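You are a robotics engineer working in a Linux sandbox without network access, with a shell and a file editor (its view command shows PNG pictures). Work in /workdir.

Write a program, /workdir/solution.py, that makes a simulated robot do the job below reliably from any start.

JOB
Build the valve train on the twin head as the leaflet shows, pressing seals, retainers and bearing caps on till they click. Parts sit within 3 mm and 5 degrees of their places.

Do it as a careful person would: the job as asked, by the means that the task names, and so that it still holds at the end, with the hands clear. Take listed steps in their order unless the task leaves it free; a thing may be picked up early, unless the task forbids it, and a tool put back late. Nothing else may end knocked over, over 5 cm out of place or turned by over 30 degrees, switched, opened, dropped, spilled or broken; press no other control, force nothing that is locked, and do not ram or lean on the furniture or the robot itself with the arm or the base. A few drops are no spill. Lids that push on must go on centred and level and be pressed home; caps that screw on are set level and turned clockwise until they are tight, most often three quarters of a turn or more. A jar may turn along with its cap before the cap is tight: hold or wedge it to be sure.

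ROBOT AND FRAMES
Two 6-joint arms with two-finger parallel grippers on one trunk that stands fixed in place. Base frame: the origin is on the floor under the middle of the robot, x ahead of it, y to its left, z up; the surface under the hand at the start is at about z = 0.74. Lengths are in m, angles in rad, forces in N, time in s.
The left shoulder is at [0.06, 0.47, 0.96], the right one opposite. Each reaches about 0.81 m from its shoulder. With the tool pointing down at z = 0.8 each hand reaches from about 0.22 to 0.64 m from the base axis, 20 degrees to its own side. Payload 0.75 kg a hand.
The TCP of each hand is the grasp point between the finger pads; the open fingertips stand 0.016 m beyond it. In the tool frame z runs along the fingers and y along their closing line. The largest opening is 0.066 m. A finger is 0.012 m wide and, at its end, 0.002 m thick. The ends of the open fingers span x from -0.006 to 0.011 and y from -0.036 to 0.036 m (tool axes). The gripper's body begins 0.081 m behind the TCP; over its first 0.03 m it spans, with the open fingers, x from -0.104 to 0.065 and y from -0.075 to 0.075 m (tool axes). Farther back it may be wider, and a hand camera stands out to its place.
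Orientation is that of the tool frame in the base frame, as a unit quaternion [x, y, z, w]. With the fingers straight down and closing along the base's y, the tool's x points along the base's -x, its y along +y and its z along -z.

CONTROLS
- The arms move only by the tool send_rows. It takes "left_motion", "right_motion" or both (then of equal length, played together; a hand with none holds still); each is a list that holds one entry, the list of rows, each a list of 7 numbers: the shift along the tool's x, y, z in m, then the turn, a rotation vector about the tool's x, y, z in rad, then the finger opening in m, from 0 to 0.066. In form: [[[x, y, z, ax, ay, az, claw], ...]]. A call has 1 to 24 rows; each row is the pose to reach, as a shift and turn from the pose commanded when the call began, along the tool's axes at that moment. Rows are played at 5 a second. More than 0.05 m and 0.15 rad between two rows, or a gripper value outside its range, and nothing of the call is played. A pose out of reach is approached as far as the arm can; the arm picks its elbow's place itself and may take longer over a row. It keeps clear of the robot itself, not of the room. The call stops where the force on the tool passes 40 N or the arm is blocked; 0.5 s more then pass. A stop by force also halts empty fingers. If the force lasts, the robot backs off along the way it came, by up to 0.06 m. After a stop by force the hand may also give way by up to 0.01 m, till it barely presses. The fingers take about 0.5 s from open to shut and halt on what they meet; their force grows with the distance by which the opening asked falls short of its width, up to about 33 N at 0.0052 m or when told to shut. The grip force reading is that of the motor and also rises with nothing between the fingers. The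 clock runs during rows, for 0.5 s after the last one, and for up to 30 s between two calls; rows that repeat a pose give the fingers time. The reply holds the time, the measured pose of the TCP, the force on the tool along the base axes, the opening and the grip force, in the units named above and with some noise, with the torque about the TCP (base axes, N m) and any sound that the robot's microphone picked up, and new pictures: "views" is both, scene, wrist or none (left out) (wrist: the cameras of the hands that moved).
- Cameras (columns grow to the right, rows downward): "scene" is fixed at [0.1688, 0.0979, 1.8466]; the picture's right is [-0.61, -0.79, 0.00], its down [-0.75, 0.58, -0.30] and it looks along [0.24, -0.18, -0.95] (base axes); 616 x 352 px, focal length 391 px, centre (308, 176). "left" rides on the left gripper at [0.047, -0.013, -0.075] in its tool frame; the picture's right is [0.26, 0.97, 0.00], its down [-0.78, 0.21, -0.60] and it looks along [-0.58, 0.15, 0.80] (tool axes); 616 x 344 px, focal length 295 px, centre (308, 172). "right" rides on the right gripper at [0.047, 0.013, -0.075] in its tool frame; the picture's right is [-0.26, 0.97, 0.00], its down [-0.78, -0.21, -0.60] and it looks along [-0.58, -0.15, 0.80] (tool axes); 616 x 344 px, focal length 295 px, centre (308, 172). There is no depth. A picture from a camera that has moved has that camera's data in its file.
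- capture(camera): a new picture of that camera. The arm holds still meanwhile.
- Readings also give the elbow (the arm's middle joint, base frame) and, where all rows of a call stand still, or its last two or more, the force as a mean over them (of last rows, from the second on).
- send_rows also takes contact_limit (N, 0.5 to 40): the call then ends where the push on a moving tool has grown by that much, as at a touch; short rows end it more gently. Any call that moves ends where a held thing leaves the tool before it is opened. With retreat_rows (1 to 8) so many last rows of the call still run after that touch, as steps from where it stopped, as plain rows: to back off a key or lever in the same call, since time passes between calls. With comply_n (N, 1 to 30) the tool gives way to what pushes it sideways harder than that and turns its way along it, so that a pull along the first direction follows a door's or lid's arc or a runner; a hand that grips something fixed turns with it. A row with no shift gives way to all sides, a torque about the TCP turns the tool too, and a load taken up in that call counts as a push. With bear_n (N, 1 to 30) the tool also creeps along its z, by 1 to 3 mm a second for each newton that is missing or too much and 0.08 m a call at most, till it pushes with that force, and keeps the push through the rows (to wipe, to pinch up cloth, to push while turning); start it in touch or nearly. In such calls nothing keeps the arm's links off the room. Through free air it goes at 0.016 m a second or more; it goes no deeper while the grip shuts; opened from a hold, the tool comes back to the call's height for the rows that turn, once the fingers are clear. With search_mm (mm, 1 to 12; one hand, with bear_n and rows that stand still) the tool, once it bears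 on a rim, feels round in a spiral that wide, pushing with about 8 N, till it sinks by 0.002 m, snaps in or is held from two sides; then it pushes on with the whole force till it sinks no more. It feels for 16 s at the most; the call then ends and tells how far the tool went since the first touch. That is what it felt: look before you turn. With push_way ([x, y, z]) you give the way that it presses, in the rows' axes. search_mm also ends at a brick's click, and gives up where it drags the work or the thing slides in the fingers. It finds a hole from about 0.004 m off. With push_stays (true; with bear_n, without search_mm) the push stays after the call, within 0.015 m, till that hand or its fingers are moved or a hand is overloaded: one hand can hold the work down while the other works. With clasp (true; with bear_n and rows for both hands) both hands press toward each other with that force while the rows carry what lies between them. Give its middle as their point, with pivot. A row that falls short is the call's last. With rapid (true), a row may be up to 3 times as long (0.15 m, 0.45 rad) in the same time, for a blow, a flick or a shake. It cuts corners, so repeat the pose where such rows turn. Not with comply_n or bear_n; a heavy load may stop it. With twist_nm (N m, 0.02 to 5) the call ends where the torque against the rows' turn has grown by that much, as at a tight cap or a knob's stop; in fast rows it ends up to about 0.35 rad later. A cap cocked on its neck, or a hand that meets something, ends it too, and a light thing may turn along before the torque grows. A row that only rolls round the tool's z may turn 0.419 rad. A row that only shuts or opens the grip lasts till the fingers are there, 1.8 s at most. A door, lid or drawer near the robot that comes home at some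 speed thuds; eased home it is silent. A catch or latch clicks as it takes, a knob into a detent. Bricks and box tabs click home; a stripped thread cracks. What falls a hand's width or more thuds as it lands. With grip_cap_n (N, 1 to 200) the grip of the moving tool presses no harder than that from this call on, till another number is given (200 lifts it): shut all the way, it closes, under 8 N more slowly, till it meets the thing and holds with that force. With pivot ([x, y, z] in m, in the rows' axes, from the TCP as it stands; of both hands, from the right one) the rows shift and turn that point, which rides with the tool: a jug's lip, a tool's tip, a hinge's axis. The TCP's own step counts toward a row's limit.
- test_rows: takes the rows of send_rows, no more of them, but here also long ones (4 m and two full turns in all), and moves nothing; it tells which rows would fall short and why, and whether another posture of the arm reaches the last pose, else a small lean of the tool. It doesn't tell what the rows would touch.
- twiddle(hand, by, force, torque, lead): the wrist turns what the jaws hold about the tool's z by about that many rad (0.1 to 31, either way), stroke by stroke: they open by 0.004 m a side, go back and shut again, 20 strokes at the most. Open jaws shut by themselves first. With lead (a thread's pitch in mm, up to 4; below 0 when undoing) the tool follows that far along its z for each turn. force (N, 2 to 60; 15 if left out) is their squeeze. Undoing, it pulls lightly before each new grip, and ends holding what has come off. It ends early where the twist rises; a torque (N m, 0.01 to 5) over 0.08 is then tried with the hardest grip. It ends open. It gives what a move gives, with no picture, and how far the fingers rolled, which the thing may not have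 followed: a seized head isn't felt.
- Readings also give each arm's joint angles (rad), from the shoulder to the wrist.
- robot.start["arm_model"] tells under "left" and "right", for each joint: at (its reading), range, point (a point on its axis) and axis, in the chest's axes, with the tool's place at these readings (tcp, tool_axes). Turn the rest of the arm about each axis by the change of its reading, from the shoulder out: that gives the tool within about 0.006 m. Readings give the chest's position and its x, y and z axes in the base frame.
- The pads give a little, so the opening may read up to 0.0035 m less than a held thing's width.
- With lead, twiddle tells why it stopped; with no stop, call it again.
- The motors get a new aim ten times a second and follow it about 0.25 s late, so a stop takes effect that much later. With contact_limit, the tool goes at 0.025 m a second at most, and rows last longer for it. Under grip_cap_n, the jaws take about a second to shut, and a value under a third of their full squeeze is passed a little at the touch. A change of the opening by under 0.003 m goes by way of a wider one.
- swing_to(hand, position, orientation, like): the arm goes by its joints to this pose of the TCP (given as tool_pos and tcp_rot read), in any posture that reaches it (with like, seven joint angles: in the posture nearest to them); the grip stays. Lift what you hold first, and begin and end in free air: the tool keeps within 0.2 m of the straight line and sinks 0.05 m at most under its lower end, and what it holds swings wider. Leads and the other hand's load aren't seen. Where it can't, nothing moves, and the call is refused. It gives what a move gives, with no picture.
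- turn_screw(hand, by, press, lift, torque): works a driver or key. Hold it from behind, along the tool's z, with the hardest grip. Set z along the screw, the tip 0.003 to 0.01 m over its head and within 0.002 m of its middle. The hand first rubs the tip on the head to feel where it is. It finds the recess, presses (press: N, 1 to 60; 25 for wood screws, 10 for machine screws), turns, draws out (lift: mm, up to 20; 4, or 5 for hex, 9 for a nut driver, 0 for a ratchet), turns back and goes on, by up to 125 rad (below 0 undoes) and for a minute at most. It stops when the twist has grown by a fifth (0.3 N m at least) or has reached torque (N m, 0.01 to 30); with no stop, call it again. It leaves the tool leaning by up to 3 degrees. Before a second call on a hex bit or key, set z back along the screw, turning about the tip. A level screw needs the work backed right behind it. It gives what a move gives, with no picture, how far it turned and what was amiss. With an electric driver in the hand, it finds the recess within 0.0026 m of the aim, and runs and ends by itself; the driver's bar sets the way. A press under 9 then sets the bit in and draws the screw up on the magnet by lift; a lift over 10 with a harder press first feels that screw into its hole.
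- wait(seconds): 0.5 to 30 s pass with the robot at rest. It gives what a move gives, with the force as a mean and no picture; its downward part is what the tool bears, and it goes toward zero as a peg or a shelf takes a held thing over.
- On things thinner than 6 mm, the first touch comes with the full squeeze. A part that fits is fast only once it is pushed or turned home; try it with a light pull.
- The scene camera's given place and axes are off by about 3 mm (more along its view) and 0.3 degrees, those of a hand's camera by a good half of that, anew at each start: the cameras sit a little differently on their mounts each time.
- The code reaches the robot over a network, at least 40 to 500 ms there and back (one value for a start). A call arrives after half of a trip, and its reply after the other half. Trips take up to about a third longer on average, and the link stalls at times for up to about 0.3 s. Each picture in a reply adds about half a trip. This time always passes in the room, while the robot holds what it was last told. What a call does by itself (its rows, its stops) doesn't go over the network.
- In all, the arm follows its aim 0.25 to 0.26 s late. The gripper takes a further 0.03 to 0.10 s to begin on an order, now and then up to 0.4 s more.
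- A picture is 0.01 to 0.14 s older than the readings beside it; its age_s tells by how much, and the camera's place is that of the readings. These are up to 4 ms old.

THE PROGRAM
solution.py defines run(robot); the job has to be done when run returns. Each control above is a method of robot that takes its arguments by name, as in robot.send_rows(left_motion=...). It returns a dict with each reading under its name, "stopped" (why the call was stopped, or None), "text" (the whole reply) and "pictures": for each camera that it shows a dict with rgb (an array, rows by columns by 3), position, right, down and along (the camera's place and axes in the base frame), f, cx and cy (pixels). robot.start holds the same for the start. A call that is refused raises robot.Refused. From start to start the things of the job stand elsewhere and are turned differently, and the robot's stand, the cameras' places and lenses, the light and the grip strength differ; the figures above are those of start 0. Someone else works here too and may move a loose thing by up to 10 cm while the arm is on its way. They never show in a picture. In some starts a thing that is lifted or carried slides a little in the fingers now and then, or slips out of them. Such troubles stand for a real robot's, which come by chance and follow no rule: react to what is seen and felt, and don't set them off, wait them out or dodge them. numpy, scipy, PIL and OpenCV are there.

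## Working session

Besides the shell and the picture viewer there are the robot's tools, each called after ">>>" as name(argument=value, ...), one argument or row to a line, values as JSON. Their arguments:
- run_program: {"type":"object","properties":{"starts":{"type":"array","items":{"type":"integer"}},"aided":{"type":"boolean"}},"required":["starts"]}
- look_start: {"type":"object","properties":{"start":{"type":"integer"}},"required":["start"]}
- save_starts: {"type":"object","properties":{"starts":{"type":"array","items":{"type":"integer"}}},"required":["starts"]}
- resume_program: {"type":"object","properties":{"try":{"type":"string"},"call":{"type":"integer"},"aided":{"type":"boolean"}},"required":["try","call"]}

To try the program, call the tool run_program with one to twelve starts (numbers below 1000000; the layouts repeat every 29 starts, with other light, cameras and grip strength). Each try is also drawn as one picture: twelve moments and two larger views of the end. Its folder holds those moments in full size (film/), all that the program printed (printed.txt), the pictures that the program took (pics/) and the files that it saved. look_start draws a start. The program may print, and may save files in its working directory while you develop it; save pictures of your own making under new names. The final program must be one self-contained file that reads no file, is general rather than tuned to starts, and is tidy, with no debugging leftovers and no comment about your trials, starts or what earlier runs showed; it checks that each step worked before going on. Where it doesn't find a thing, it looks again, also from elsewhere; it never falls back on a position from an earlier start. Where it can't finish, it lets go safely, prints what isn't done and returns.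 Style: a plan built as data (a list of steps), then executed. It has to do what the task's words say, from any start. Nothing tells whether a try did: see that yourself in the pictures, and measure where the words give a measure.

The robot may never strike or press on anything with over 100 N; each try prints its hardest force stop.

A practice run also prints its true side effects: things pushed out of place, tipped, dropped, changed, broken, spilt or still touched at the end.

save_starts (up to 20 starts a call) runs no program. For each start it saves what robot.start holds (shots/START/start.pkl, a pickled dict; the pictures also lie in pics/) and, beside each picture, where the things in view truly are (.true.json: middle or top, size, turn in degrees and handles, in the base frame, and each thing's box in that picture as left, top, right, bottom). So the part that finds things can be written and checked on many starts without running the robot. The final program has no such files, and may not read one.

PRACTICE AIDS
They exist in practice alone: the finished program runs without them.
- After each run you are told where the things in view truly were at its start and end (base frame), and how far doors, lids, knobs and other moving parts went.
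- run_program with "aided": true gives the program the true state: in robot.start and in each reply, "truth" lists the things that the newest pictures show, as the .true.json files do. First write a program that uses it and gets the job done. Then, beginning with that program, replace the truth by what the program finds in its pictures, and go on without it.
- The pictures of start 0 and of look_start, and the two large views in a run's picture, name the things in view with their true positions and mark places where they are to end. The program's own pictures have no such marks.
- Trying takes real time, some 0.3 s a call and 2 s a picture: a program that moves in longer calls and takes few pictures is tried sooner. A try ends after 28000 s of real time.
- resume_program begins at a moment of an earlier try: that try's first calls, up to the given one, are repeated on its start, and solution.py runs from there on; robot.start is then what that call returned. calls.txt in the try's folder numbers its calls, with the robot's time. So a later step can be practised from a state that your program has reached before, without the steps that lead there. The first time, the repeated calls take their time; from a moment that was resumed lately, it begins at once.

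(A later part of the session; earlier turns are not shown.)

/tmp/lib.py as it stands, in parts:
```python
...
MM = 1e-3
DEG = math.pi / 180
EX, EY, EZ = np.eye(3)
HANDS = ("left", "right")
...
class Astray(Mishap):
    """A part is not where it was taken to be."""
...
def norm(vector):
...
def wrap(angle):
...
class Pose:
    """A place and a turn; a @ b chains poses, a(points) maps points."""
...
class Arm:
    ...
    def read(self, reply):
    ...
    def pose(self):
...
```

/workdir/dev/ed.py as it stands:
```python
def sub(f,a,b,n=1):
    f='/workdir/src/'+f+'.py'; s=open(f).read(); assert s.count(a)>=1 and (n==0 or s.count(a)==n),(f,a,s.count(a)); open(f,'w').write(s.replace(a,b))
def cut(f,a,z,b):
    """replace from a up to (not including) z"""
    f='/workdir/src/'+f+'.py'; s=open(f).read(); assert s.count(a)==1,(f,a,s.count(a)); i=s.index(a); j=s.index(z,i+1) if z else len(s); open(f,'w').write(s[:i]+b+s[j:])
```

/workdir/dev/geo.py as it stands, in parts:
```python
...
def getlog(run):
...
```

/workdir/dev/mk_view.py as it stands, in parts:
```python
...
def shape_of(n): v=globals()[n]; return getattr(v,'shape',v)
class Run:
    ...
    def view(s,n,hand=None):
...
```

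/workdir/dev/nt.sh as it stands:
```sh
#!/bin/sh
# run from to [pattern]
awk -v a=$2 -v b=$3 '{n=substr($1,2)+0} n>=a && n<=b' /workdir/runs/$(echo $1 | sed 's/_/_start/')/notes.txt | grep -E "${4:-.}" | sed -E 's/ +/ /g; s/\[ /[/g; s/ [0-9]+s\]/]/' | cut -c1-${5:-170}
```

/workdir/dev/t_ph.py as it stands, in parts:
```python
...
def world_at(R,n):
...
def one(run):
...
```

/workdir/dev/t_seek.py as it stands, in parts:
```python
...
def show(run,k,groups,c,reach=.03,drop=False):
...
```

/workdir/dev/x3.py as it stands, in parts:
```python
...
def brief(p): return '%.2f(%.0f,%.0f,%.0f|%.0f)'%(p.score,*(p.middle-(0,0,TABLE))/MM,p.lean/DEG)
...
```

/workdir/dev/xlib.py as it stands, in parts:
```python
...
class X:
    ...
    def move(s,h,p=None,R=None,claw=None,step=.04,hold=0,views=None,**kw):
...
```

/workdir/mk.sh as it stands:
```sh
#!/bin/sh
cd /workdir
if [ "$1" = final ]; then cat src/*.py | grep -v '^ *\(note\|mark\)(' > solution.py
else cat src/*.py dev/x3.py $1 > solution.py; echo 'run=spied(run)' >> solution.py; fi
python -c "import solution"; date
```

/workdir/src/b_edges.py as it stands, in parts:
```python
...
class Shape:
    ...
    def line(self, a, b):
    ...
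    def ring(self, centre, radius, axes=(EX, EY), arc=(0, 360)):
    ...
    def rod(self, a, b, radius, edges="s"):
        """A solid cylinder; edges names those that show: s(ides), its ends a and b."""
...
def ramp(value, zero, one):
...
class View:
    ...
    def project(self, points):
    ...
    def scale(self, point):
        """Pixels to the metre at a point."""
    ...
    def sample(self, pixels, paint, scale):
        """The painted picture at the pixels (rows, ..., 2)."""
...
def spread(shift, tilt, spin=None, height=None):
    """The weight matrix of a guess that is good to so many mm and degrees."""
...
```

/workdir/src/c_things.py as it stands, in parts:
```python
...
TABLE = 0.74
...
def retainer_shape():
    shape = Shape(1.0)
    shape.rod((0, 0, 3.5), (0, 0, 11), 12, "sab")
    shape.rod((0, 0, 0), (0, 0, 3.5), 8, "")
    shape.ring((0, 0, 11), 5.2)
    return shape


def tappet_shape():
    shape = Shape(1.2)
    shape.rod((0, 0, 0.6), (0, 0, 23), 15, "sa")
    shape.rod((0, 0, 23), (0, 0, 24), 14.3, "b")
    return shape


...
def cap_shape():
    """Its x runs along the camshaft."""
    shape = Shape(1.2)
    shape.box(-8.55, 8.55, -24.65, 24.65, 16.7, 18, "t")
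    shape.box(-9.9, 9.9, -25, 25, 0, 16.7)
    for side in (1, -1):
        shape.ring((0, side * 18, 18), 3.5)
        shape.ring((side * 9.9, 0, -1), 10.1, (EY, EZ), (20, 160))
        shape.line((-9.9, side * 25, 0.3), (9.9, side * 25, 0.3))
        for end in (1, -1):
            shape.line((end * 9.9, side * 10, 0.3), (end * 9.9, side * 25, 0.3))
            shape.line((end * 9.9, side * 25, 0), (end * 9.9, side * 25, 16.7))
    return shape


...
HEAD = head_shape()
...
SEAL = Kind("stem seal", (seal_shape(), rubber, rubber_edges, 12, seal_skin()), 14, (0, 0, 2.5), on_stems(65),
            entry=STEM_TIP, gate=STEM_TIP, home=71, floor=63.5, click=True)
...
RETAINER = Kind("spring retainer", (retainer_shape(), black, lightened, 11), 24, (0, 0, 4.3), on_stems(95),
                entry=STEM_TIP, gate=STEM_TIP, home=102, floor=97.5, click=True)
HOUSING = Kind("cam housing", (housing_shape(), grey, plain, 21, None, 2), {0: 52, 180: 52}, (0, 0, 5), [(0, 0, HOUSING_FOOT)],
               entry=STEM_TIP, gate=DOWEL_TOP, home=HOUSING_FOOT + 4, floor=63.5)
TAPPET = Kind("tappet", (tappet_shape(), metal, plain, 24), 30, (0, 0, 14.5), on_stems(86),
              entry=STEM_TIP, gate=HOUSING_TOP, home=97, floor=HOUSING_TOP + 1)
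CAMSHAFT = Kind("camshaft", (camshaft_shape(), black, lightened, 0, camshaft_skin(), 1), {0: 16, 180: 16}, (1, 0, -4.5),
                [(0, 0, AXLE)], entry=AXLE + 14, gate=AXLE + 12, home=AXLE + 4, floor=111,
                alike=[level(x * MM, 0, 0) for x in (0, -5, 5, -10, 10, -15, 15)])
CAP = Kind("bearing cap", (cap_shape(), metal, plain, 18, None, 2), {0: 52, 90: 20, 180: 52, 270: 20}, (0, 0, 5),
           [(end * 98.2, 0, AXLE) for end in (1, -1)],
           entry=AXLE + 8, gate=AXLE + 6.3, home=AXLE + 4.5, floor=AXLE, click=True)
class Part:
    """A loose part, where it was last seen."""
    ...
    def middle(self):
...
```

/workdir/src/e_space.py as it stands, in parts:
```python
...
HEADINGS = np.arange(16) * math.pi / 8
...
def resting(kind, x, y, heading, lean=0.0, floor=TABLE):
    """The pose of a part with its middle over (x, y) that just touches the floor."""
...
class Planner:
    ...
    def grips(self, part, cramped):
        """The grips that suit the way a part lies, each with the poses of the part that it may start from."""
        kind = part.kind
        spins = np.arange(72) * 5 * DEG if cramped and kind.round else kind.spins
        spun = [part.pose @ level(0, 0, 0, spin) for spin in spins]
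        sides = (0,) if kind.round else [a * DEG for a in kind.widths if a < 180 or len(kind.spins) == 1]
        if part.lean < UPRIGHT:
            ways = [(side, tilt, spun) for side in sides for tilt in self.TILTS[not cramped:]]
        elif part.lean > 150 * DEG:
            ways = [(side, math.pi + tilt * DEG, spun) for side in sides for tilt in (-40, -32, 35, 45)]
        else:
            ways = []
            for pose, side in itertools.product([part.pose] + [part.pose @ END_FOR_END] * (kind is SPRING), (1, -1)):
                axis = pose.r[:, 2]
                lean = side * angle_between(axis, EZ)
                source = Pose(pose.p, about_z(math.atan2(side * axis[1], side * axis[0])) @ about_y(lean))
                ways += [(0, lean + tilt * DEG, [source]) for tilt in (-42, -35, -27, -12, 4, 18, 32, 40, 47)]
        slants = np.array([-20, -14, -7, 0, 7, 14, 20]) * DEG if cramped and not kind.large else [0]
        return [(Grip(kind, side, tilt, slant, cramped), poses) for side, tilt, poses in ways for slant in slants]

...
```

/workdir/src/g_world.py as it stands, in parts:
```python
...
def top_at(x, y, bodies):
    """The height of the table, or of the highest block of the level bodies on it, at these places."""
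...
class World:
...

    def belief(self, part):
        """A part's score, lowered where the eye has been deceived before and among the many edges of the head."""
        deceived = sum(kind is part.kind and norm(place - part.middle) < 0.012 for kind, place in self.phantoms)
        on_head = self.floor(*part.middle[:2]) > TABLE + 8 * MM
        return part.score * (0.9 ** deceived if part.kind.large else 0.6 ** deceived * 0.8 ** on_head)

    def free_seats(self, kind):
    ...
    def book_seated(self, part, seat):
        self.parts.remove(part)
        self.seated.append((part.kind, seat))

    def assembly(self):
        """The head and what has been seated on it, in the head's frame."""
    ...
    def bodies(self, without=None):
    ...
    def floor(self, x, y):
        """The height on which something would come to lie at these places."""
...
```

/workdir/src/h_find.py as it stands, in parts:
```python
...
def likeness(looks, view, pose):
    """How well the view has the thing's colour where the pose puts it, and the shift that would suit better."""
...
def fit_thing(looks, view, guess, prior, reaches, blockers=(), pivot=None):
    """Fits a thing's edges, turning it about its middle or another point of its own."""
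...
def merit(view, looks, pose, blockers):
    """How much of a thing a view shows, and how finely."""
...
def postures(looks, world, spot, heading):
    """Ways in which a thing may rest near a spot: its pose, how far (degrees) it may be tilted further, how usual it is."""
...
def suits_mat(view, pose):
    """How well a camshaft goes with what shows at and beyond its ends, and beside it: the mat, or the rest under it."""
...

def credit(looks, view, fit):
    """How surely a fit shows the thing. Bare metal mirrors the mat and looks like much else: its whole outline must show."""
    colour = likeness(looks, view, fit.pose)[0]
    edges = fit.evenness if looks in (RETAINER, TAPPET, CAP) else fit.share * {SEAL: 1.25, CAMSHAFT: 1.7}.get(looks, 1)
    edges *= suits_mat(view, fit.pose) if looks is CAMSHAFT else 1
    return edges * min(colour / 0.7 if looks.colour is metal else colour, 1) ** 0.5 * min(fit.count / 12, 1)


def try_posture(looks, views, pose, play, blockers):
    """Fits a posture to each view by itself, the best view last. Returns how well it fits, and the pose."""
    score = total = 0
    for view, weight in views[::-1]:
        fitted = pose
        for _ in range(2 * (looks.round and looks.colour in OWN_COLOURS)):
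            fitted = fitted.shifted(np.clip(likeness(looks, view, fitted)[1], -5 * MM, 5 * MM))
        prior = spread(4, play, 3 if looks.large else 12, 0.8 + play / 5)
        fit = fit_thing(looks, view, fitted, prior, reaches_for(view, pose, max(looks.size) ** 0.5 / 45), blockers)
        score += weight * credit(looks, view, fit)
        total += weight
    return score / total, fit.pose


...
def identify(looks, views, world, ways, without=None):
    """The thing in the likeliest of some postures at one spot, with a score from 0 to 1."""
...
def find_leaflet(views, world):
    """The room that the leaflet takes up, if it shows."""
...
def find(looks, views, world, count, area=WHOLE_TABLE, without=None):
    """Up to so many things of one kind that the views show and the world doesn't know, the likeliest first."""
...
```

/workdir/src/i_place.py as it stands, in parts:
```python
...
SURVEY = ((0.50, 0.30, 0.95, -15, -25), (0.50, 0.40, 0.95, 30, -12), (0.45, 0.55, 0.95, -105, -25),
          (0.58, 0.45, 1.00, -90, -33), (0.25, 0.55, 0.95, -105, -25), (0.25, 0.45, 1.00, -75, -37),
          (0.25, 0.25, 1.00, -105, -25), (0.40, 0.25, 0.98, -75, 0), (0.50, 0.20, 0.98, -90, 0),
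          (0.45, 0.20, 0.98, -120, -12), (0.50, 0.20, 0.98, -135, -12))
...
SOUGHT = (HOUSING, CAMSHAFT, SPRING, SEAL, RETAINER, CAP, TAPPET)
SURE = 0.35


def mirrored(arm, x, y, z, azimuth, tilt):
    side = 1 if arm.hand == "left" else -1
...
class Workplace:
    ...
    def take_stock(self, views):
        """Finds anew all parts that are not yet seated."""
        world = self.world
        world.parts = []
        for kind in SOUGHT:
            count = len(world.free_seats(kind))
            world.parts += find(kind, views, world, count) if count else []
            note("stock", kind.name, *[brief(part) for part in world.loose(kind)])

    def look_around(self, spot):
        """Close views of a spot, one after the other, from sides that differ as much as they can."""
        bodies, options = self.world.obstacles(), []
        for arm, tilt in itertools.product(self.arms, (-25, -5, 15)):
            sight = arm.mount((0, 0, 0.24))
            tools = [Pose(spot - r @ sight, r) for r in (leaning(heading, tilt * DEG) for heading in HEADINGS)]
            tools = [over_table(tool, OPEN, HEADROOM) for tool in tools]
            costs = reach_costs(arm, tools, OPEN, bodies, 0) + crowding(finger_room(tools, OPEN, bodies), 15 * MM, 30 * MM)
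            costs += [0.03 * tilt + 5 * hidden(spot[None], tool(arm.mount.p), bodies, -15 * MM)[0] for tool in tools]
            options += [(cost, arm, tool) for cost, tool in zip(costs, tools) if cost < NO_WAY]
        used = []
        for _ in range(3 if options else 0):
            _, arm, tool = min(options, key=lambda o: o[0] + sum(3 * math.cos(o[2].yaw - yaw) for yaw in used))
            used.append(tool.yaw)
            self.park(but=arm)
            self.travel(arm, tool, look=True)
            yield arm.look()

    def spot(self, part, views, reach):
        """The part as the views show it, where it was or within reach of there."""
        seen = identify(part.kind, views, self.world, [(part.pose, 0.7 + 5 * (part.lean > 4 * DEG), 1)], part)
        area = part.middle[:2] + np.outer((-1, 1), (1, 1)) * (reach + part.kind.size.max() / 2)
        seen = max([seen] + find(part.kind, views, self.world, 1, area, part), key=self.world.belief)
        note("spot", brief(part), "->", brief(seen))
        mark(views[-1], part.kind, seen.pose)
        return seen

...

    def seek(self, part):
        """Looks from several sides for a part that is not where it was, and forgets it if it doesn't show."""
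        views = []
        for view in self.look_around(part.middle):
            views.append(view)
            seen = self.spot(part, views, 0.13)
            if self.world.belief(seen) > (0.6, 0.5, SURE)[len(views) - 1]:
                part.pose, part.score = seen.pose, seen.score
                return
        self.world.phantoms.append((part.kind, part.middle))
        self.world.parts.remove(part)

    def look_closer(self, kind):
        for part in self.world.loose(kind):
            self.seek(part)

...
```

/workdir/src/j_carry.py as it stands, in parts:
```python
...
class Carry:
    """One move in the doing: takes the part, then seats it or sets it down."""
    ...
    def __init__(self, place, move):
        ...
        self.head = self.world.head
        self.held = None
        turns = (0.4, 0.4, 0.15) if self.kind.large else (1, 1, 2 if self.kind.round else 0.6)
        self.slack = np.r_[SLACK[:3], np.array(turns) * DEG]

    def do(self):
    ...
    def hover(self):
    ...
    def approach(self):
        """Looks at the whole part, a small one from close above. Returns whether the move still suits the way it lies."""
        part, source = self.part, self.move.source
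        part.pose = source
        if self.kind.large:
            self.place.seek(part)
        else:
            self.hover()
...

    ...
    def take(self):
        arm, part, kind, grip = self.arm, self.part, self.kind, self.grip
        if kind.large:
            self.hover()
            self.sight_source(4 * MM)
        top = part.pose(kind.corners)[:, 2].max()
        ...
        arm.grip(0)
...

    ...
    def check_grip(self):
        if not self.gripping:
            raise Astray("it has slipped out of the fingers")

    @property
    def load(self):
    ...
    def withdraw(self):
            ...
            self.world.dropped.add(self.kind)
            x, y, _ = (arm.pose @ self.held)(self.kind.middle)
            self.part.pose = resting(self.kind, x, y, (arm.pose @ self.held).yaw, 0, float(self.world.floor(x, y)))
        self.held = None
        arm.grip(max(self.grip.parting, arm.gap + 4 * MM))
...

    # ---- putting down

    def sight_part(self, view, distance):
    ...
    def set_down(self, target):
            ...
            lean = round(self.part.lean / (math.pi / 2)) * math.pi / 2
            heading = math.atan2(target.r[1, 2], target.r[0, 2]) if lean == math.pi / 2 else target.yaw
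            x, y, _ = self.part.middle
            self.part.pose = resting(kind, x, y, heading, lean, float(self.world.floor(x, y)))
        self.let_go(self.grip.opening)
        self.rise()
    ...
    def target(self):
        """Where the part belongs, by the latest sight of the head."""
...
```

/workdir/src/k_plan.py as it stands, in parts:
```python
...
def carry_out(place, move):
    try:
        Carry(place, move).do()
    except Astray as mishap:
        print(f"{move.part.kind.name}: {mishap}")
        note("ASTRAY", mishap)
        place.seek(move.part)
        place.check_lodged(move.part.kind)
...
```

```bash
cd /workdir; export OMP_NUM_THREADS=1; cat > /tmp/e1.py <<'E'
exec(open('/workdir/dev/ed.py').read())
sub('c_things','''    shape.rod((0, 0, 0), (0, 0, 3.5), 8, "")
    shape.ring((0, 0, 11), 5.2)
''','''    shape.rod((0, 0, 0), (0, 0, 3.5), 8.15, "a")
    shape.ring((0, 0, 11), 5.2)
    shape.ring((0, 0, 0), 3.1)
''')
sub('c_things','''    shape.rod((0, 0, 23), (0, 0, 24), 14.3, "b")
''','''    shape.rod((0, 0, 23), (0, 0, 24), 14.3, "b")
    shape.ring((0, 0, 0.6), 13.3)
''')
sub('c_things','''        shape.line((-9.9, side * 25, 0.3), (9.9, side * 25, 0.3))
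''','''        shape.line((-9.9, side * 25, 0.3), (9.9, side * 25, 0.3))
        shape.line((-9.9, side * 10, 0), (9.9, side * 10, 0))
        shape.ring((0, side * 18, 0), 2.8)
''')
sub('h_find','''def credit(''','''def closedness(view, pose):
    circle = np.c_[np.cos(HEADINGS), np.sin(HEADINGS), 0 * HEADINGS]
    rings = [pose((circle * radius + (24 if pose.r[2, 2] > 0 else 0.6) * EZ) * MM) for radius in (11.3, 14)]
    inner, rim = view.sample(view.project(rings), plain, 0)[..., 0]
    return np.median(inner / (rim + 1))


def credit(''')
E
python /tmp/e1.py; cat > /tmp/t.py <<'E'
exec(open('/workdir/dev/mk_view.py').read())
for run in ('018_start39','018_start32','018_start36','018_start11','018_start41','017_start28'):
    R=Run(run); out={}
    for m in R.M['marks']:
        if m[5][0][0]!='TAPPET' or len(m[5])>1: continue
        v=R.view(m[0]); pose=Pose(*m[5][0][1:]); c=pose(TAPPET.middle)
        T=[t for t in v.reply['truth'] if 'tappet' in t['name'] and norm(t['centre']-c)<.01]
        if not T or c[2]>.77: continue
        out.setdefault(round(T[0]['tilt']/90)*90,[]).append('%.2f@%.0f'%(closedness(v,pose),norm(v.pose.p-c)*100))
    for k in out: print(run,k,*out[k])
E
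python /tmp/t.py
```

```text
018_start39 0 1.09@16 1.08@11 1.18@17 1.09@11 1.09@16 1.03@11 1.18@16 1.09@11 1.12@16 1.26@11 1.15@17 1.12@11 1.17@17 1.13@11
018_start39 180 0.81@38 0.59@16 0.36@12 0.53@17 0.61@16 0.37@12 0.64@16 0.37@12 0.47@16 0.24@11 0.67@16 0.38@12 0.61@16 0.39@11 0.65@16 0.46@12 0.85@24 0.38@16 0.43@12
018_start39 90 0.86@17 0.82@12
018_start32 0 1.09@17 1.08@12 1.07@17 1.00@12 1.15@16 1.08@12 1.00@17 1.00@12 1.15@17 1.09@12 1.22@38 1.14@17 1.06@12 1.15@17 1.06@12
018_start32 180 0.54@27 0.91@24 0.65@27 0.52@16 0.67@12
018_start32 90 0.86@17 0.85@12
018_start36 0 1.08@17 1.03@11 1.25@16 1.08@11 1.16@24 1.24@16 1.10@11 1.07@17 1.05@11 0.76@16 0.80@12
018_start11 0 1.12@16 1.06@11 1.17@16 1.07@11 1.06@16 1.06@12 1.12@16 1.11@11 1.17@17 1.09@12
018_start41 0 1.18@16 1.13@11 1.15@17 1.08@12 1.12@15 1.03@10 1.15@17 1.10@12 1.19@16 1.13@11 1.16@17 1.07@12 1.20@15 1.13@10 1.14@17 1.07@12
017_start28 0 1.24@17 1.17@12 1.19@24 1.16@25 1.26@24 1.09@16 1.25@11 1.15@17 1.11@11 1.22@17 1.20@12 1.17@17 1.16@11 1.16@16 1.11@11
```

```bash
cd /workdir; export OMP_NUM_THREADS=1; dev/nt.sh 018_36 330 470 '== tap|spot|mouth|ASTRAY|MISHAP' 100 | tail -24 | head -20;  dev/nt.sh 018_32 330 545 '== tap|spot|ASTRAY|MISHAP|stock tap' 110 | grep -A30 -m1 '== tap'
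```

```text
[343] spot 0.73(314,-404,24|1) -> 0.80(312,-404,24|0)
[344] mouth 0.65 268.47 0.76 [0.2 0.9 -0.8 -0.8 -0.6 0.4]
[368] == tappet left cost 1.45 tilt 4.0 0.86(461,334,18|0) to [-63. 0. 86.]
[370] spot 0.86(461,334,18|0) -> 0.83(461,334,17|1)
[371] mouth 0.84 97.97 1.0 [0.4 -0. 0.4 0.2 0. -0. ]
[387] == tappet left cost 1.56 tilt 13.0 0.84(643,281,12|1) to [-21. 0. 86.]
[388] spot 0.84(643,281,12|1) -> 0.80(643,280,11|0)
[389] mouth 0.76 123.17 0.66 [0.3 -0.2 -0.4 -0.1 0.5 0. ]
[396] ASTRAY it has slipped out of the fingers
[397] spot 0.80(643,281,12|0) -> 0.82(645,295,12|0)
[397] == tappet left cost 1.56 tilt 13.0 0.82(645,295,12|0) to [-21. 0. 86.]
[398] spot 0.82(645,295,12|0) -> 0.83(645,295,11|0)
[399] mouth 0.78 126.53 0.66 [0.5 -0.2 -0.1 -0.1 0.7 0. ]
[418] == tappet left cost 3.76 tilt 26.0 0.65(338,387,17|15) to [21. 0. 86.]
[419] spot 0.65(338,387,17|15) -> 0.57(338,390,14|14)
[420] mouth 0.7 93.93 0.93 [0.5 -0.6 1.5 3.4 1.5 -0.3]
[440] == tappet left cost 6.79 tilt 32.0 0.49(248,141,16|19) to [63. 0. 86.]
[441] spot 0.49(248,141,16|19) -> 0.62(246,141,15|19)
[442] mouth 0.79 131.97 0.46 [0.3 0.1 0.3 0.6 0.7 0.2]
[462] spot 0.74(448,-361,31|0) -> 0.73(448,-360,32|0)
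[356] == tappet left cost 1.72 tilt 13.0 0.72(430,171,18|0) to [-63. 0. 86.]
[359] spot 0.72(430,171,18|0) -> 0.84(431,169,16|0)
[375] == tappet left cost 2.61 tilt 20.0 0.60(373,329,18|1) to [-21. 0. 86.]
[377] spot 0.60(373,329,18|1) -> 0.60(373,330,17|0)
[394] == tappet left cost 5.93 tilt 32.0 0.89(664,162,12|0) to [21. 0. 86.]
[395] spot 0.89(664,162,12|0) -> 0.75(663,161,11|0)
[403] ASTRAY it has slipped out of the fingers
[404] spot 0.75(662,162,12|0) -> 0.32(705,213,10|0)
[405] spot 0.75(662,162,12|0) -> 0.31(705,213,10|0)
[406] spot 0.75(662,162,12|0) -> 0.30(705,213,10|0)
[406] == tappet left cost 2.14 tilt 13.0 0.63(289,201,15|17) to [34. 0. 73.9]
[407] spot 0.63(289,201,15|17) -> 0.75(288,201,15|16)
[418] == tappet right cost 1.37 tilt 4.0 0.75(340,0,12|0) to [21. 0. 86.]
[420] spot 0.75(340,0,12|0) -> 0.84(340,-0,11|0)
[430] ASTRAY it has slipped out of the fingers
[432] spot 0.84(459,-57,114|0) -> 0.85(341,-1,11|0)
[432] == tappet right cost 1.4 tilt 4.0 0.85(341,-1,11|0) to [21. 0. 86.]
[433] spot 0.85(341,-1,11|0) -> 0.81(342,-2,11|0)
[461] stock tappet 0.53(471,-128,114|3)
[461] == tappet right cost 5.52 tilt 20.0 0.53(471,-128,114|3) to [63. 0. 86.]
[462] spot 0.53(471,-128,114|3) -> 0.64(459,-112,111|1)
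[462] == tappet right cost 1.67 tilt 4.0 0.64(459,-112,111|1) to [63. 0. 86.]
[463] spot 0.64(459,-112,111|1) -> 0.58(470,-76,114|13)
[463] == tappet right cost 1.59 tilt 4.0 0.58(470,-76,114|13) to [63. 0. 86.]
[464] spot 0.58(470,-76,114|13) -> 0.64(465,-73,112|9)
[474] ASTRAY the fingers did not close on it
[475] spot 0.64(465,-71,109|9) -> 0.71(475,-33,114|180)
[476] spot 0.64(465,-71,109|9) -> 0.43(567,-198,15|90)
[477] spot 0.64(465,-71,109|9) -> 0.43(567,-198,15|90)
[477] == tappet right cost 20.74 tilt -86.32 0.43(567,-198,15|90) to [60. -44.6 75.5]
[478] spot 0.43(567,-198,15|90) -> 0.00(567,-198,15|90)
```

```bash
cd /workdir; export OMP_NUM_THREADS=1; dev/nt.sh 018_36 389 396; dev/nt.sh 018_32 396 403; python - <<'E'
exec(open('/workdir/dev/geo.py').read())
for run,a,b,h in (('018_start36',389,397,'left'),('018_start32',396,404,'left')):
    L=getlog(run)
    for i in range(a,b):
        n,k,r=L[i]; rows=k.get(h+'_motion',[[[0]*7]])[0]
        print(i,n,len(rows),'claw',round(rows[-1][6]*1e3,1),'gap',r[h+'_finger_gap'],'gf',r[h+'_grip_force'],np.array(r[h+'_tool_pos'])*1e3,r[h+'_wrist_force'],round(r['time'],1))
E
```

```text
[389] mouth 0.76 123.17 0.66 [0.3 -0.2 -0.4 -0.1 0.5 0. ]
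[391] at [0.4 0.3 1.2] [-12.1 3.4 2.7]
[392] shut 28.8 [-0.2 -0.8 1. ]
[396] ASTRAY it has slipped out of the fingers
[396] travel left 0.0 20 27.88
[396] mouth 0.9 144.53 0.42 [-0.2 -0. 0.1 0. 0.2 0. ]
[398] at [-0.3 0.8 -1. ] [-8.8 3.9 2.2]
[399] shut 28.8 [-1.6 1.3 -0.7]
[403] ASTRAY it has slipped out of the fingers
[403] travel left 0.0 4 17.43
389 send_rows 4 claw 44.0 gap 0.0438 gf 0.0 [647.5 284.2 784.8] [-12.9, 4.6, 1.7] 720.1
390 send_rows 2 claw 44.0 gap 0.0438 gf 0.0 [647.9 282.2 775. ] [-11.1, 2.8, 2.4] 721.5
391 send_rows 3 claw 44.0 gap 0.0438 gf 0.1 [648.6 282.1 771.1] [-12.1, 3.4, 2.7] 722.9
392 send_rows 2 claw 0.0 gap 0.0288 gf 33.2 [649.2 283.2 771.3] [-10.8, 3.0, 1.2] 724.4
393 send_rows 5 claw 0.0 gap 0.0 gf 25.7 [648.  283.4 837.5] [-0.4, -0.4, -4.2] 726.4
394 send_rows 2 claw 36.0 gap 0.036 gf 0.1 [648.8 283.  840.3] [3.7, -1.7, -3.9] 727.8
395 send_rows 1 claw 36.0 gap 0.036 gf 0.0 [647.6 283.6 849.6] [0.9, 0.0, -4.6] 728.8
396 send_rows 2 claw 66.0 gap 0.066 gf 0.0 [647.6 283.4 850.9] [0.5, -0.3, -4.5] 730.2
396 send_rows 4 claw 44.0 gap 0.0437 gf 0.0 [664.5 159.4 790.3] [-11.5, 6.6, 2.9] 684.8
397 send_rows 2 claw 44.0 gap 0.0437 gf 0.0 [664.2 159.2 779.5] [-11.3, 4.2, 3.0] 686.0
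398 send_rows 3 claw 44.0 gap 0.0437 gf 0.0 [666.  158.6 778.2] [-8.8, 3.9, 2.2] 687.3
399 send_rows 2 claw 0.0 gap 0.0288 gf 33.3 [667.3 158.2 777.9] [-7.7, 4.5, 2.1] 688.7
400 send_rows 5 claw 0.0 gap 0.0 gf 24.3 [666.4 158.3 843.8] [0.9, -0.5, -3.7] 690.5
401 send_rows 2 claw 36.0 gap 0.036 gf 0.1 [668.2 157.8 850. ] [11.0, -6.4, -3.0] 691.9
402 send_rows 1 claw 36.0 gap 0.036 gf 0.2 [668.6 157.5 861. ] [4.6, -1.9, -4.7] 693.0
403 send_rows 2 claw 66.0 gap 0.0659 gf 0.1 [669.5 158.  864.3] [12.5, -5.7, -2.9] 694.2
```

```bash
cd /workdir; export OMP_NUM_THREADS=1; cat > /tmp/e1.py <<'E'
exec(open('/workdir/dev/ed.py').read())
cut('h_find','def closedness','def try_posture','''def suits_face(view, pose):
    """How well a standing tappet's upper end looks as it should: evenly bright if closed, darker within the rim if open."""
    upright, circle = pose.r[2, 2] > 0, np.c_[np.cos(HEADINGS), np.sin(HEADINGS), 0 * HEADINGS]
    rings = [pose((circle * radius + (24 if upright else 0.6) * EZ) * MM) for radius in (11.3, 14)]
    inner, rim = view.sample(view.project(rings), plain, 0)[..., 0]
    closed = ramp(np.median(inner / (rim + 1)), 0.62, 0.85)
    fine = ramp(view.scale(pose.p), 1200, 1700)
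    return 1 - 0.45 * (abs(pose.r[2, 2]) > 0.7) * (1 - closed if upright else closed * fine)


def credit(looks, view, fit):
    """How surely a fit shows the thing. Bare metal mirrors the mat and looks like much else: its whole outline must show."""
    colour = likeness(looks, view, fit.pose)[0]
    edges = fit.evenness if looks in (RETAINER, TAPPET, CAP) else fit.share * {SEAL: 1.25, CAMSHAFT: 1.7}.get(looks, 1)
    marks = suits_mat(view, fit.pose) if looks is CAMSHAFT else suits_face(view, fit.pose) if looks is TAPPET else 1
    return edges * marks * min(colour / 0.7 if looks.colour is metal else colour, 1) ** 0.5 * min(fit.count / 12, 1)


''')
sub('g_world','''    def belief(self, part):''','''    def on_head(self, part):
        return top_at(*part.middle[:2], [(HEAD, self.head)]) > TABLE

    def belief(self, part):''')
sub('g_world','''        on_head = self.floor(*part.middle[:2]) > TABLE + 8 * MM
        return part.score * (0.9 ** deceived if part.kind.large else 0.6 ** deceived * 0.8 ** on_head)
''','''        on_block = self.floor(*part.middle[:2]) > TABLE + 8 * MM
        return part.score * (0.9 ** deceived if part.kind.large else 0.6 ** deceived * 0.8 ** on_block)
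''')
sub('g_world','''        self.seated.append((part.kind, seat))
''','''        self.seated.append((part.kind, seat))
        self.parts = [other for other in self.parts if self.free_seats(other.kind)]
''')
sub('i_place','''            count = len(world.free_seats(kind))
            world.parts += find(kind, views, world, count) if count else []
''','''            count = len(world.free_seats(kind))
            world.parts += find(kind, views, world, count + 3 * (kind in world.dropped and not kind.large)) if count else []
''')
sub('i_place','''    def look_around(self, spot):
        """Close views of a spot, one after the other, from sides that differ as much as they can."""
''','''    def look_around(self, spot, sight=CLOSE):
        """Views of a spot, one after the other, from sides that differ as much as they can."""
''')
sub('i_place','''            sight = arm.mount((0, 0, 0.24))
            tools = [Pose(spot - r @ sight, r) for''','''            tools = [Pose(spot - r @ arm.mount(sight), r) for''')
sub('i_place','''        for _ in range(3 if options else 0):
            _, arm, tool = min(options, key=lambda o: o[0] + sum(3 * math.cos(o[2].yaw - yaw) for yaw in used))
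            used.append(tool.yaw)
''','''        for _ in range(min(len(options), 3)):
            options.sort(key=lambda option: option[0] + sum(3 * math.cos(option[2].yaw - yaw) for yaw in used))
            _, arm, tool = options.pop(0)
            used.append(tool.yaw)
''')
sub('i_place','''SURE = 0.35
''','''SURE = 0.35
# Where a thing is in the camera's frame for a close look, and for one that takes in all of a large part.
CLOSE, WIDE = (0, 0, 0.24), (0, -0.08, 0.33)
''')
sub('i_place','''        seen = max([seen] + find(part.kind, views, self.world, 1, area, part), key=self.world.belief)
''','''        rivals = find(part.kind, views, self.world, 1, area, part)
        seen = next((rival for rival in rivals if self.world.belief(rival) > self.world.belief(seen) + 0.05 * part.kind.large), seen)
''')
cut('i_place','    def seek(self, part):','    def look_closer','''    def seek(self, part, *poses):
        """Looks from several sides for a part, round each pose that it may have. Forgets it if it doesn't show."""
        world = self.world
        for pose in poses or [part.pose]:
            part.pose, views = pose, []
            for view, least in zip(self.look_around(part.middle, WIDE if part.kind.large else CLOSE), (0.6, 0.5, SURE)):
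                views.append(view)
                seen = self.spot(part, views, 0.13)
                if world.belief(seen) > least and (len(views) > 1 or not world.on_head(seen)):
                    part.pose, part.score = seen.pose, seen.score
                    return
            world.phantoms.append((part.kind, part.middle))
        world.parts.remove(part)

''')
sub('k_plan','''    try:
        Carry(place, move).do()
''','''    carry = Carry(place, move)
    try:
        carry.do()
''')
sub('k_plan','place.seek(move.part)','place.seek(move.part, *carry.falls)')
sub('j_carry','''        self.held = None
        turns =''','''        self.held, self.last_held, self.falls = None, move.source, []
        self.from_afar = self.kind.large or self.world.on_head(self.part)
        turns =''')
sub('j_carry','''        """Looks at the whole part, a small one from close above. Returns whether the move still suits the way it lies."""''',
'''        """Looks at the part again. Returns whether the move still suits the way it lies."""''')
sub('j_carry','''        if self.kind.large:
            self.place.seek(part)''','''        if self.from_afar:
            self.place.seek(part)''')
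sub('j_carry','''        if kind.large:
            self.hover()
''','''        if self.from_afar:
            self.hover()
''')
sub('j_carry','''            raise Astray("it has slipped out of the fingers")
''','''            raise Astray("it has slipped out of the fingers")
        self.last_held = self.arm.pose @ self.held
''')
sub('j_carry','''            x, y, _ = (arm.pose @ self.held)(self.kind.middle)
            self.part.pose = resting(self.kind, x, y, (arm.pose @ self.held).yaw, 0, float(self.world.floor(x, y)))
''','''            first, last = (self.landed(pose) for pose in (self.last_held, arm.pose @ self.held))
            self.falls = [first, last] if norm((first.p - last.p)[:2]) > 0.07 else [last]
            self.part.pose = last
''')
sub('j_carry','''    # ---- putting down
''','''    def landed(self, pose, heading=None, lean=0.0):
        """The pose in which the part would rest below this one."""
        x, y, _ = pose(self.kind.middle)
        return resting(self.kind, x, y, pose.yaw if heading is None else heading, lean, float(self.world.floor(x, y)))

    # ---- putting down
''')
sub('j_carry','''            heading = math.atan2(target.r[1, 2], target.r[0, 2]) if lean == math.pi / 2 else target.yaw
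            x, y, _ = self.part.middle
            self.part.pose = resting(kind, x, y, heading, lean, float(self.world.floor(x, y)))
''','''            heading = math.atan2(target.r[1, 2], target.r[0, 2]) if lean == math.pi / 2 else None
            self.part.pose = self.landed(target, heading, lean)
''')
sub('e_space','for tilt in (-40, -32, 35, 45)]','for tilt in (-40, -32, 35, 45, 52)]')
E
python /tmp/e1.py; cat dev/t_seek.py; ./mk.sh
```

```text
exec(open('/workdir/dev/t_ph.py').read().split("def features")[0])
def show(run,k,groups,c,reach=.03,drop=False):
    R=Run(run)
    for ns in groups:
        V=[R.view(n) for n in ns]; W=world_at(R,ns[0]); W.dropped={k} if drop else set()
        print(ns,[brief(p)+' h%.0f'%(math.atan2(p.pose.r[1,2],p.pose.r[0,2])/DEG) for p in find(k,V,W,2,np.array(c)+np.outer((-1,1),(1,1))*reach)])
show('016_start21',SEAL,[(116,),(117,),(118,),(119,),(120,),(123,),(124,),(128,)],(.379,.105))
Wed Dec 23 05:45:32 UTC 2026
```

```bash
cd /workdir; export OMP_NUM_THREADS=1; python - <<'E'
exec(open('/workdir/dev/ed.py').read())
sub('i_place','''            world.phantoms.append((part.kind, part.middle))
        world.parts.remove(part)''','''        world.phantoms += [] if poses else [(part.kind, part.middle)]
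        world.parts.remove(part)''')
E
cat > dev/t_seek.py <<'E'
exec(open('/workdir/dev/t_ph.py').read().split("def features")[0])
def show(run,k,groups,c,reach=.03,drop=True):
    R=Run(run)
    for ns in groups:
        V=[R.view(n) for n in ns]; W=world_at(R,ns[0]); W.dropped={k} if drop else set()
        F=find(k,V,W,1,np.array(c)+np.outer((-1,1),(1,1))*reach); s=''
        if F:
            best={}
            for way in postures(k,W,F[0].middle,F[0].pose.yaw):
                p=identify(k,V,W,[way]); key=round(Part(k,way[0]).lean/DEG); best[key]=max(best.get(key,0),round(float(p.score),2))
            s=best
        print(run[4:],ns,[brief(p) for p in F],s)
if 't_seek' in sys.argv[0]:
    show('018_start44',RETAINER,[(347,),(361,),(377,),(378,),(394,),(405,)],(.645,-.015),.05)
    show('018_start44',RETAINER,[(291,)],(.66,.169)); show('018_start44',RETAINER,[(309,)],(.503,.169))
    show('018_start39',TAPPET,[(514,),(517,),(554,),(636,),(798,),(799,)],(.332,-.133),.05)
    show('018_start39',TAPPET,[(812,)],(.6,-.442),.05); show('018_start39',TAPPET,[(826,)],(.34,0),.05)
    show('018_start32',TAPPET,[(404,),(405,),(406,)],(.705,.213),.05); show('018_start36',TAPPET,[(441,)],(.246,.141),.05)
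E
python dev/t_seek.py
```

```text
start44 (347,) ['0.52(648,-22,4|180)'] {0: 0.52, 90: 0.3, 180: 0.53}
start44 (361,) ['0.51(649,-23,4|180)'] {0: 0.47, 90: 0.32, 180: 0.52}
start44 (377,) ['0.49(651,-20,3|179)'] {0: 0.44, 90: 0.25, 180: 0.48}
start44 (378,) ['0.50(647,-23,4|180)'] {0: 0.48, 90: 0.33, 180: 0.5}
start44 (394,) ['0.49(652,-22,3|179)'] {0: 0.48, 90: 0.12, 180: 0.48}
start44 (405,) ['0.48(640,7,3|180)'] {0: 0.44, 90: 0.29, 180: 0.47}
start44 (291,) ['0.60(660,169,3|0)'] {0: 0.59, 90: 0.3, 180: 0.38}
start44 (309,) ['0.56(503,168,7|28)'] {0: 0.31, 18: 0.56, 36: 0.55, 90: 0.21, 180: 0.27}
start39 (514,) ['0.68(325,-122,12|1)'] {0: 0.69, 90: 0.34, 180: 0.54}
start39 (517,) ['0.68(324,-123,9|178)'] {0: 0.43, 90: 0.23, 180: 0.67}
start39 (554,) ['0.66(344,-141,9|178)'] {0: 0.39, 90: 0.25, 180: 0.65}
start39 (636,) ['0.57(343,-141,10|178)'] {0: 0.32, 90: 0.25, 180: 0.56}
start39 (798,) ['0.73(331,-143,16|1)'] {0: 0.73, 90: 0.32, 180: 0.59}
start39 (799,) ['0.74(332,-144,8|179)'] {0: 0.42, 90: 0.28, 180: 0.75}
start39 (812,) ['0.41(600,-442,13|89)'] {0: 0.08, 90: 0.4, 180: 0.06}
start39 (826,) ['0.80(341,1,11|1)'] {0: 0.8, 90: 0.26, 180: 0.21}
start32 (404,) ['0.28(704,213,11|179)'] {0: 0.17, 90: 0.17, 180: 0.28}
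start32 (405,) ['0.30(701,213,12|179)'] {0: 0.15, 90: 0.21, 180: 0.31}
start32 (406,) ['0.26(704,212,11|179)'] {0: 0.16, 90: 0.16, 180: 0.26}
start36 (441,) ['0.50(246,141,15|19)'] {0: 0.2, 18: 0.52, 36: 0.5, 90: 0.36, 180: 0.04}
```

```bash
cd /workdir; export OMP_NUM_THREADS=1; dev/nt.sh 018_32 478 545 '== tap|spot|ASTRAY|MISHAP|stock tap' 110; python dev/crops.py 70 260 018_32:404,405,406 018_39:514,798 018_36:441; cat > /tmp/t.py <<'E'
exec(open('/workdir/dev/t_seek.py').read())
for run in ('018_start39','018_start32','018_start36','018_start11','018_start41','017_start28','018_start43','018_start34'):
    R=Run(run); out=[]
    for m in R.M['marks']:
        if m[5][0][0]!='RETAINER' or len(m[5])>1: continue
        v=R.view(m[0]); pose=Pose(*m[5][0][1:]); c=pose(RETAINER.middle)
        if c[2]>.77 or norm(v.pose.p-c)<.135: continue
        W=world_at(R,m[0]); W.dropped={RETAINER}; best={}
        for way in postures(RETAINER,W,c,0):
            key=round(Part(RETAINER,way[0]).lean/math.pi*2)
            if key!=1: best[key]=max(best.get(key,0),identify(RETAINER,[v],W,[way[:2]+(1,)]).score)
        out.append('%.2f/%.2f'%(best[0],best[2]))
    print(run,*out)
E
python /tmp/t.py
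```

```text
[478] spot 0.43(567,-198,15|90) -> 0.00(567,-198,15|90)
[478] ASTRAY it is not where it was seen
[479] spot 0.43(567,-198,15|90) -> 0.23(511,-145,77|92)
[481] spot 0.43(567,-198,15|90) -> 0.25(505,-124,134|85)
[482] spot 0.43(567,-198,15|90) -> 0.25(505,-124,134|85)
[495] stock tappet 0.36(703,213,12|180)
[495] == tappet left cost 23.01 tilt 140.0 0.36(703,213,12|180) to [53. 40.9 75.6]
[496] spot 0.36(703,213,12|180) -> 0.90(702,210,7|179)
[507] == tappet left cost 3.13 tilt 48.0 0.90(535,420,15|90) to [34. 0. 73.9]
[508] spot 0.90(535,420,15|90) -> 0.52(535,406,13|88)
[519] == tappet right cost 1.43 tilt 4.0 0.52(340,0,12|0) to [63. 0. 86.]
[521] spot 0.52(340,0,12|0) -> 0.85(336,-5,11|0)
[543] spot 0.47(440,-374,34|1) -> 0.71(440,-375,34|0)
018_start39 0.65/0.48 0.69/0.53 0.76/0.45 0.76/0.45 0.78/0.14 0.75/0.48
018_start32 0.78/0.47 0.79/0.45 0.69/0.44 0.82/0.46
018_start36 0.69/0.46 0.75/0.45 0.70/0.50 0.68/0.48
018_start11 0.74/0.49 0.77/0.40 0.77/0.44 0.62/0.47
018_start41 0.60/0.48 0.77/0.41 0.82/0.47 0.74/0.44 0.81/0.46 0.67/0.18 0.81/0.49
017_start28 0.67/0.39 0.80/0.46 0.67/0.42 0.66/0.25
018_start43 0.78/0.46 0.78/0.45 0.72/0.45 0.77/0.45
018_start34 0.74/0.45 0.75/0.46 0.82/0.44 0.69/0.41
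```

View /workdir/v/a.png

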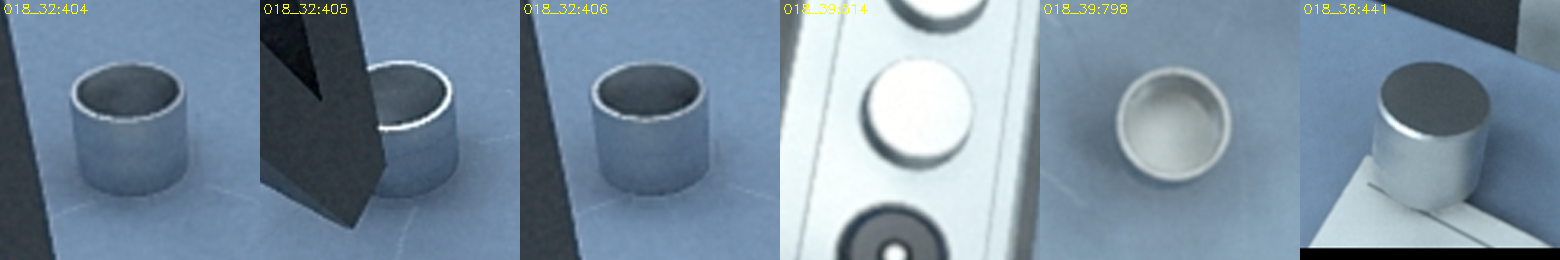

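```bash
cd /workdir; export OMP_NUM_THREADS=1; python - <<'E'
exec(open('/workdir/dev/ed.py').read())
sub('h_find','''    fine = ramp(view.scale(pose.p), 1200, 1700)
    return 1 - 0.45 * (abs(pose.r[2, 2]) > 0.7) * (1 - closed if upright else closed * fine)
''','''    if abs(pose.r[2, 2]) < 0.7:
        return 1
    return 0.55 + 0.45 * closed if upright else 1.35 - closed * (0.35 + 0.45 * ramp(view.scale(pose.p), 1200, 1700))
''')
cut('h_find','def credit(','def try_posture','''def credit(looks, view, fit):
    """How surely a fit shows the thing. Bare metal mirrors the mat and looks like much else: its whole outline must show."""
    colour = likeness(looks, view, fit.pose)[0] / (0.7 if looks.colour is metal else 1)
    edges = fit.evenness if looks in (RETAINER, TAPPET, CAP) else fit.share
    if looks is CAMSHAFT:
        edges *= 1.7 * suits_mat(view, fit.pose)
    elif looks is TAPPET:
        edges *= suits_face(view, fit.pose)
    elif looks is SEAL or (looks is RETAINER and fit.pose.r[2, 2] < -0.7):
        edges *= 1.25 if looks is SEAL else 1.15
    return edges * min(colour, 1) ** 0.5 * min(fit.count / 12, 1)


''')
E
./mk.sh; (time python dev/t6.py) > /tmp/t6.out 2>&1; grep -v "^  ing \|^  spring" /tmp/t6.out | cut -c1-170 | head -90
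```

```text
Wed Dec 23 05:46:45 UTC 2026
start0 yaw -90
  rest      4s 0.93:4 | 0.87?
   spring   4s 0.69:5 0.68:5 0.67:5 0.49:5
start11 yaw -90
  rest      5s 0.76?[45,-32,76,0] | 0.75?
   spring   4s 0.72:1 0.71:3 0.64:7 0.58:4
  seal      2s 0.90:6 0.78?[32,-4,75,0] 0.47:2(180/180) 0.38:6(91/90)
start19 yaw -90
  rest      4s 0.86?[44,-46,75,0] | 0.81?
   spring   3s 0.75:1 0.75:4 0.69:4 0.65:4
  etainer   2s 0.74:2 0.61:1 0.59:6 0.17?[44,-54,75,38] MISS[0.344, -0.021, 0.745]0
start23 yaw -90
  amshaft   9s 0.33:8
  rest      5s 0.85?[45,-36,76,0] | 0.77?
   spring   3s 0.72:8 0.61:6(89/90) 0.59:7 0.51:9(87/90)
  etainer   2s 0.56?[60,-1,75,0] 0.56:4 0.53:10 0.48?[72,29,74,2] | 0.35:8(37/43)
  cap       4s 0.54?[38,-20,75,0] 0.39?[72,-37,75,1]
start19 yaw -90
  rest      3s 0.87?[44,-43,75,0] | 0.85?
   spring   3s 0.73:2 0.71:4 0.69:5 0.63:4
  etainer   2s 0.74:3 0.62:2 0.54:5 0.16?[20,-36,75,0] | 0.16? MISS[0.344, -0.021, 0.745]0
start1 yaw -91
  board     2s 0.87:13 | 0.62?
  rest      4s 0.92:8 | 0.80?
   spring   3s 0.77:8 0.69:17 0.62:15 0.51:13
start13 yaw -90
  amshaft   7s 0.36:4 | 0.20?
  rest      3s 0.74?[48,-28,75,0] | 0.70?
   spring   3s 0.72:3 0.65:3 0.63:9(86/65) 0.49:3
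start17 yaw -90
  amshaft   7s 0.28:15
  rest      3s 0.92:5 | 0.72?
   spring   3s 0.77:5 0.70:2 0.70:6 0.69:2
  cap       3s 0.59:6 0.44:5 | 0.31?
  tappet    2s 0.82:1 0.67:6 0.65:7 0.31:24(0/19)
start18 yaw -90
  rest      3s 0.91:1 | 0.80?
   spring   3s 0.77:1 0.76:3 0.75:2 0.60:5(74/90)
  seal      4s 1.00:3 0.86:4 0.82:4 0.45:5(90/90)
start20 yaw -90
  rest      4s 0.85?[40,-27,76,0] | 0.69?
   spring   3s 0.85:11 0.76:12 0.69:10 0.68:10
start21 yaw -90
  rest      4s 0.89?[39,-37,76,0] | 0.69?
   spring   3s 0.77:5 0.76:3 0.76:2 0.74:3
  seal      2s 0.90:3 0.76:4 0.32:6(92/90) 0.29:5(89/90)
  etainer   2s 0.80:3 0.73:5 0.49:4 0.47:4(32/28)
start22 yaw -90
  amshaft  10s 0.38:6
  rest      4s 0.98?[39,-40,76,0] | 0.79?
   spring   3s 0.75:3 0.62:2 0.61:1 0.60:1
  tappet    2s 0.88:1 0.63:2 0.56:2(14/17) 0.25?[30,32,76,13] | 0.19? MISS[0.242, 0.131, 0.756]20
start28 yaw -89
  rest      4s 0.92?[44,-38,76,0] | 0.81?
   spring   4s 0.73:5 0.72:2 0.63:6 0.51:6(88/90)
  etainer   2s 0.82:4 0.71:6 0.51:6(30/25) 0.34:3
start3 yaw -90
  rest      4s 0.92?[44,-37,75,0] | 0.76?
   spring   3s 0.73:6 0.70:9 0.67:9 0.56:6
start4 yaw -89
  rest      4s 0.97?[41,-39,75,0] | 0.81?
   spring   4s 0.77:15 0.75:15 0.66:9 0.64:14
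start6 yaw -91
  amshaft   7s 0.37:7
  rest      5s 0.98?[39,-30,76,0] | 0.76?
   spring   3s 0.75:5 0.74:6 0.60:2(86/90) 0.54:1
start9 yaw -91
  rest      3s 0.92?[48,-38,76,0] | 0.82?
   spring   3s 0.76:5 0.70:3 0.64:2 0.64:4(88/90)
  cap       4s 0.49?[73,-33,75,1] 0.33?[59,-19,75,1] | 0.27?

real	5m15.410s
user	9m49.073s
sys	0m11.073s
```

```bash
cd /workdir; export OMP_NUM_THREADS=1; cat > dev/t_cam3.py <<'E'
exec(open('/workdir/dev/mk_view.py').read())
from multiprocessing import Pool
def survey_views(R):
    ns=[i for i,(n,k,r) in enumerate(R.L) if i and 'left' in r['pictures'] and 'right' in r['pictures']][:len(SURVEY)]
    return [R.view(n,h) for n in ns for h in HANDS]
def one(run):
    R=Run(run); W=World(); W.head=R.head; W.fixtures=[(shape_of(n),Pose(p,r)) for n,p,r in R.M['fixtures'] if n=='BOARD']
    V=survey_views(R); T=[t for v in V for t in v.reply['truth'] if t['name']=='camshaft'][0]; W.keep_out+=find_leaflet(V,W)
    W.parts+=find(HOUSING,V,W,1); F=find(CAMSHAFT,V,W,2); p=F[0]
    vs=sorted(V,key=lambda v:-merit(v,CAMSHAFT,p.pose,W.bodies()))[:2]; s=''
    for v in vs:
        f=fit_thing(CAMSHAFT,v,p.pose,spread(4,1,3,1),[6,3,2]); s+=' [d%.2f sh%.2f mat%.2f like%.2f]'%(norm(v.pose.p-p.pose.p),f.share,suits_mat(v,f.pose),likeness(CAMSHAFT,v,f.pose)[0])
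    return run[4:]+' true z%.0f '%(T['centre'][2]/MM-740)+brief(p)+' err %.0f yaw %.0f'%(norm((p.middle-T['centre'])[:2])/MM,wrap(p.pose.yaw-T['yaw']*DEG)/DEG)+s+' | '+' '.join(brief(q) for q in F[1:])
if 't_cam3' in sys.argv[0]:
  with Pool(2) as P:
    for o in P.imap(one,sorted(r.split('/')[-1] for r in glob.glob('/workdir/runs/01[78]_*'))): print(o)
E
time python dev/t_cam3.py
```

```text
start11 true z16 0.51(564,-422,17|3) err 6 yaw -1 [d0.33 sh0.48 mat0.98 like0.46] [d0.29 sh0.47 mat0.89 like0.40] | 0.18(250,-585,16|3)
start16 true z30 0.70(387,-203,32|0) err 1 yaw 0 [d0.54 sh0.58 mat0.69 like0.35] [d0.30 sh0.78 mat0.94 like0.65] | 0.19(384,-234,15|0)
start17 true z16 0.51(595,-402,17|4) err 7 yaw -1 [d0.34 sh0.50 mat0.99 like0.47] [d0.30 sh0.46 mat0.84 like0.41] | 
start21 true z30 0.45(388,-376,33|0) err 2 yaw 1 [d0.36 sh0.67 mat0.92 like0.42] [d0.69 sh0.43 mat0.77 like0.19] | 
start23 true z16 0.57(525,-341,17|3) err 4 yaw -2 [d0.35 sh0.48 mat0.94 like0.44] [d0.29 sh0.43 mat1.00 like0.48] | 0.19(247,-590,16|3)
start28 true z30 0.72(439,-385,32|0) err 1 yaw 1 [d0.29 sh0.62 mat1.00 like0.53] [d0.33 sh0.59 mat1.00 like0.40] | 0.18(250,-574,16|3)
start11 true z16 0.49(565,-423,17|3) err 5 yaw -1 [d0.33 sh0.49 mat0.97 like0.46] [d0.29 sh0.45 mat0.88 like0.40] | 0.18(250,-585,16|3)
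start30 true z30 0.83(391,-395,30|0) err 8 yaw -1 [d0.33 sh0.70 mat0.99 like0.45] [d0.35 sh0.75 mat1.00 like0.42] | 0.21(211,301,16|2)
start32 true z30 0.79(440,-373,31|0) err 4 yaw 0 [d0.28 sh0.70 mat1.00 like0.56] [d0.33 sh0.65 mat0.94 like0.42] | 0.16(252,-568,17|3)
start33 true z16 0.42(569,-276,17|4) err 16 yaw -1 [d0.29 sh0.39 mat0.94 like0.46] [d0.37 sh0.41 mat0.91 like0.39] | 0.16(183,-522,30|0)
start34 true z30 0.69(388,-424,36|1) err 6 yaw -0 [d0.30 sh0.62 mat1.00 like0.47] [d0.34 sh0.61 mat1.00 like0.41] | 
start35 true z16 0.34(524,-87,16|3) err 7 yaw -2 [d0.35 sh0.44 mat0.80 like0.39] [d0.40 sh0.42 mat0.78 like0.42] | 0.19(252,-647,16|3)
start36 true z30 0.78(448,-361,31|0) err 7 yaw -0 [d0.28 sh0.62 mat1.00 like0.54] [d0.34 sh0.57 mat1.00 like0.42] | 
start37 true z30 0.41(395,-282,33|0) err 9 yaw 0 [d0.60 sh0.45 mat0.58 like0.23] [d0.29 sh0.68 mat0.72 like0.50] | 
start39 true z30 0.64(450,-383,31|0) err 2 yaw -0 [d0.28 sh0.60 mat0.83 like0.53] [d0.33 sh0.60 mat1.00 like0.46] | 0.15(250,-571,16|4)
start41 true z30 0.67(444,-433,33|0) err 3 yaw 0 [d0.30 sh0.60 mat0.86 like0.52] [d0.30 sh0.61 mat0.98 like0.49] | 0.20(250,-572,16|3)
start43 true z16 0.55(572,-271,17|2) err 4 yaw -0 [d0.29 sh0.58 mat0.96 like0.44] [d0.35 sh0.48 mat1.00 like0.43] | 
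start44 true z16 0.63(516,-290,19|4) err 1 yaw 1 [d0.28 sh0.65 mat1.00 like0.55] [d0.37 sh0.49 mat0.97 like0.46] | 0.18(248,-573,17|2)
real	2m13.456s
user	4m14.436s
sys	0m9.355s
```

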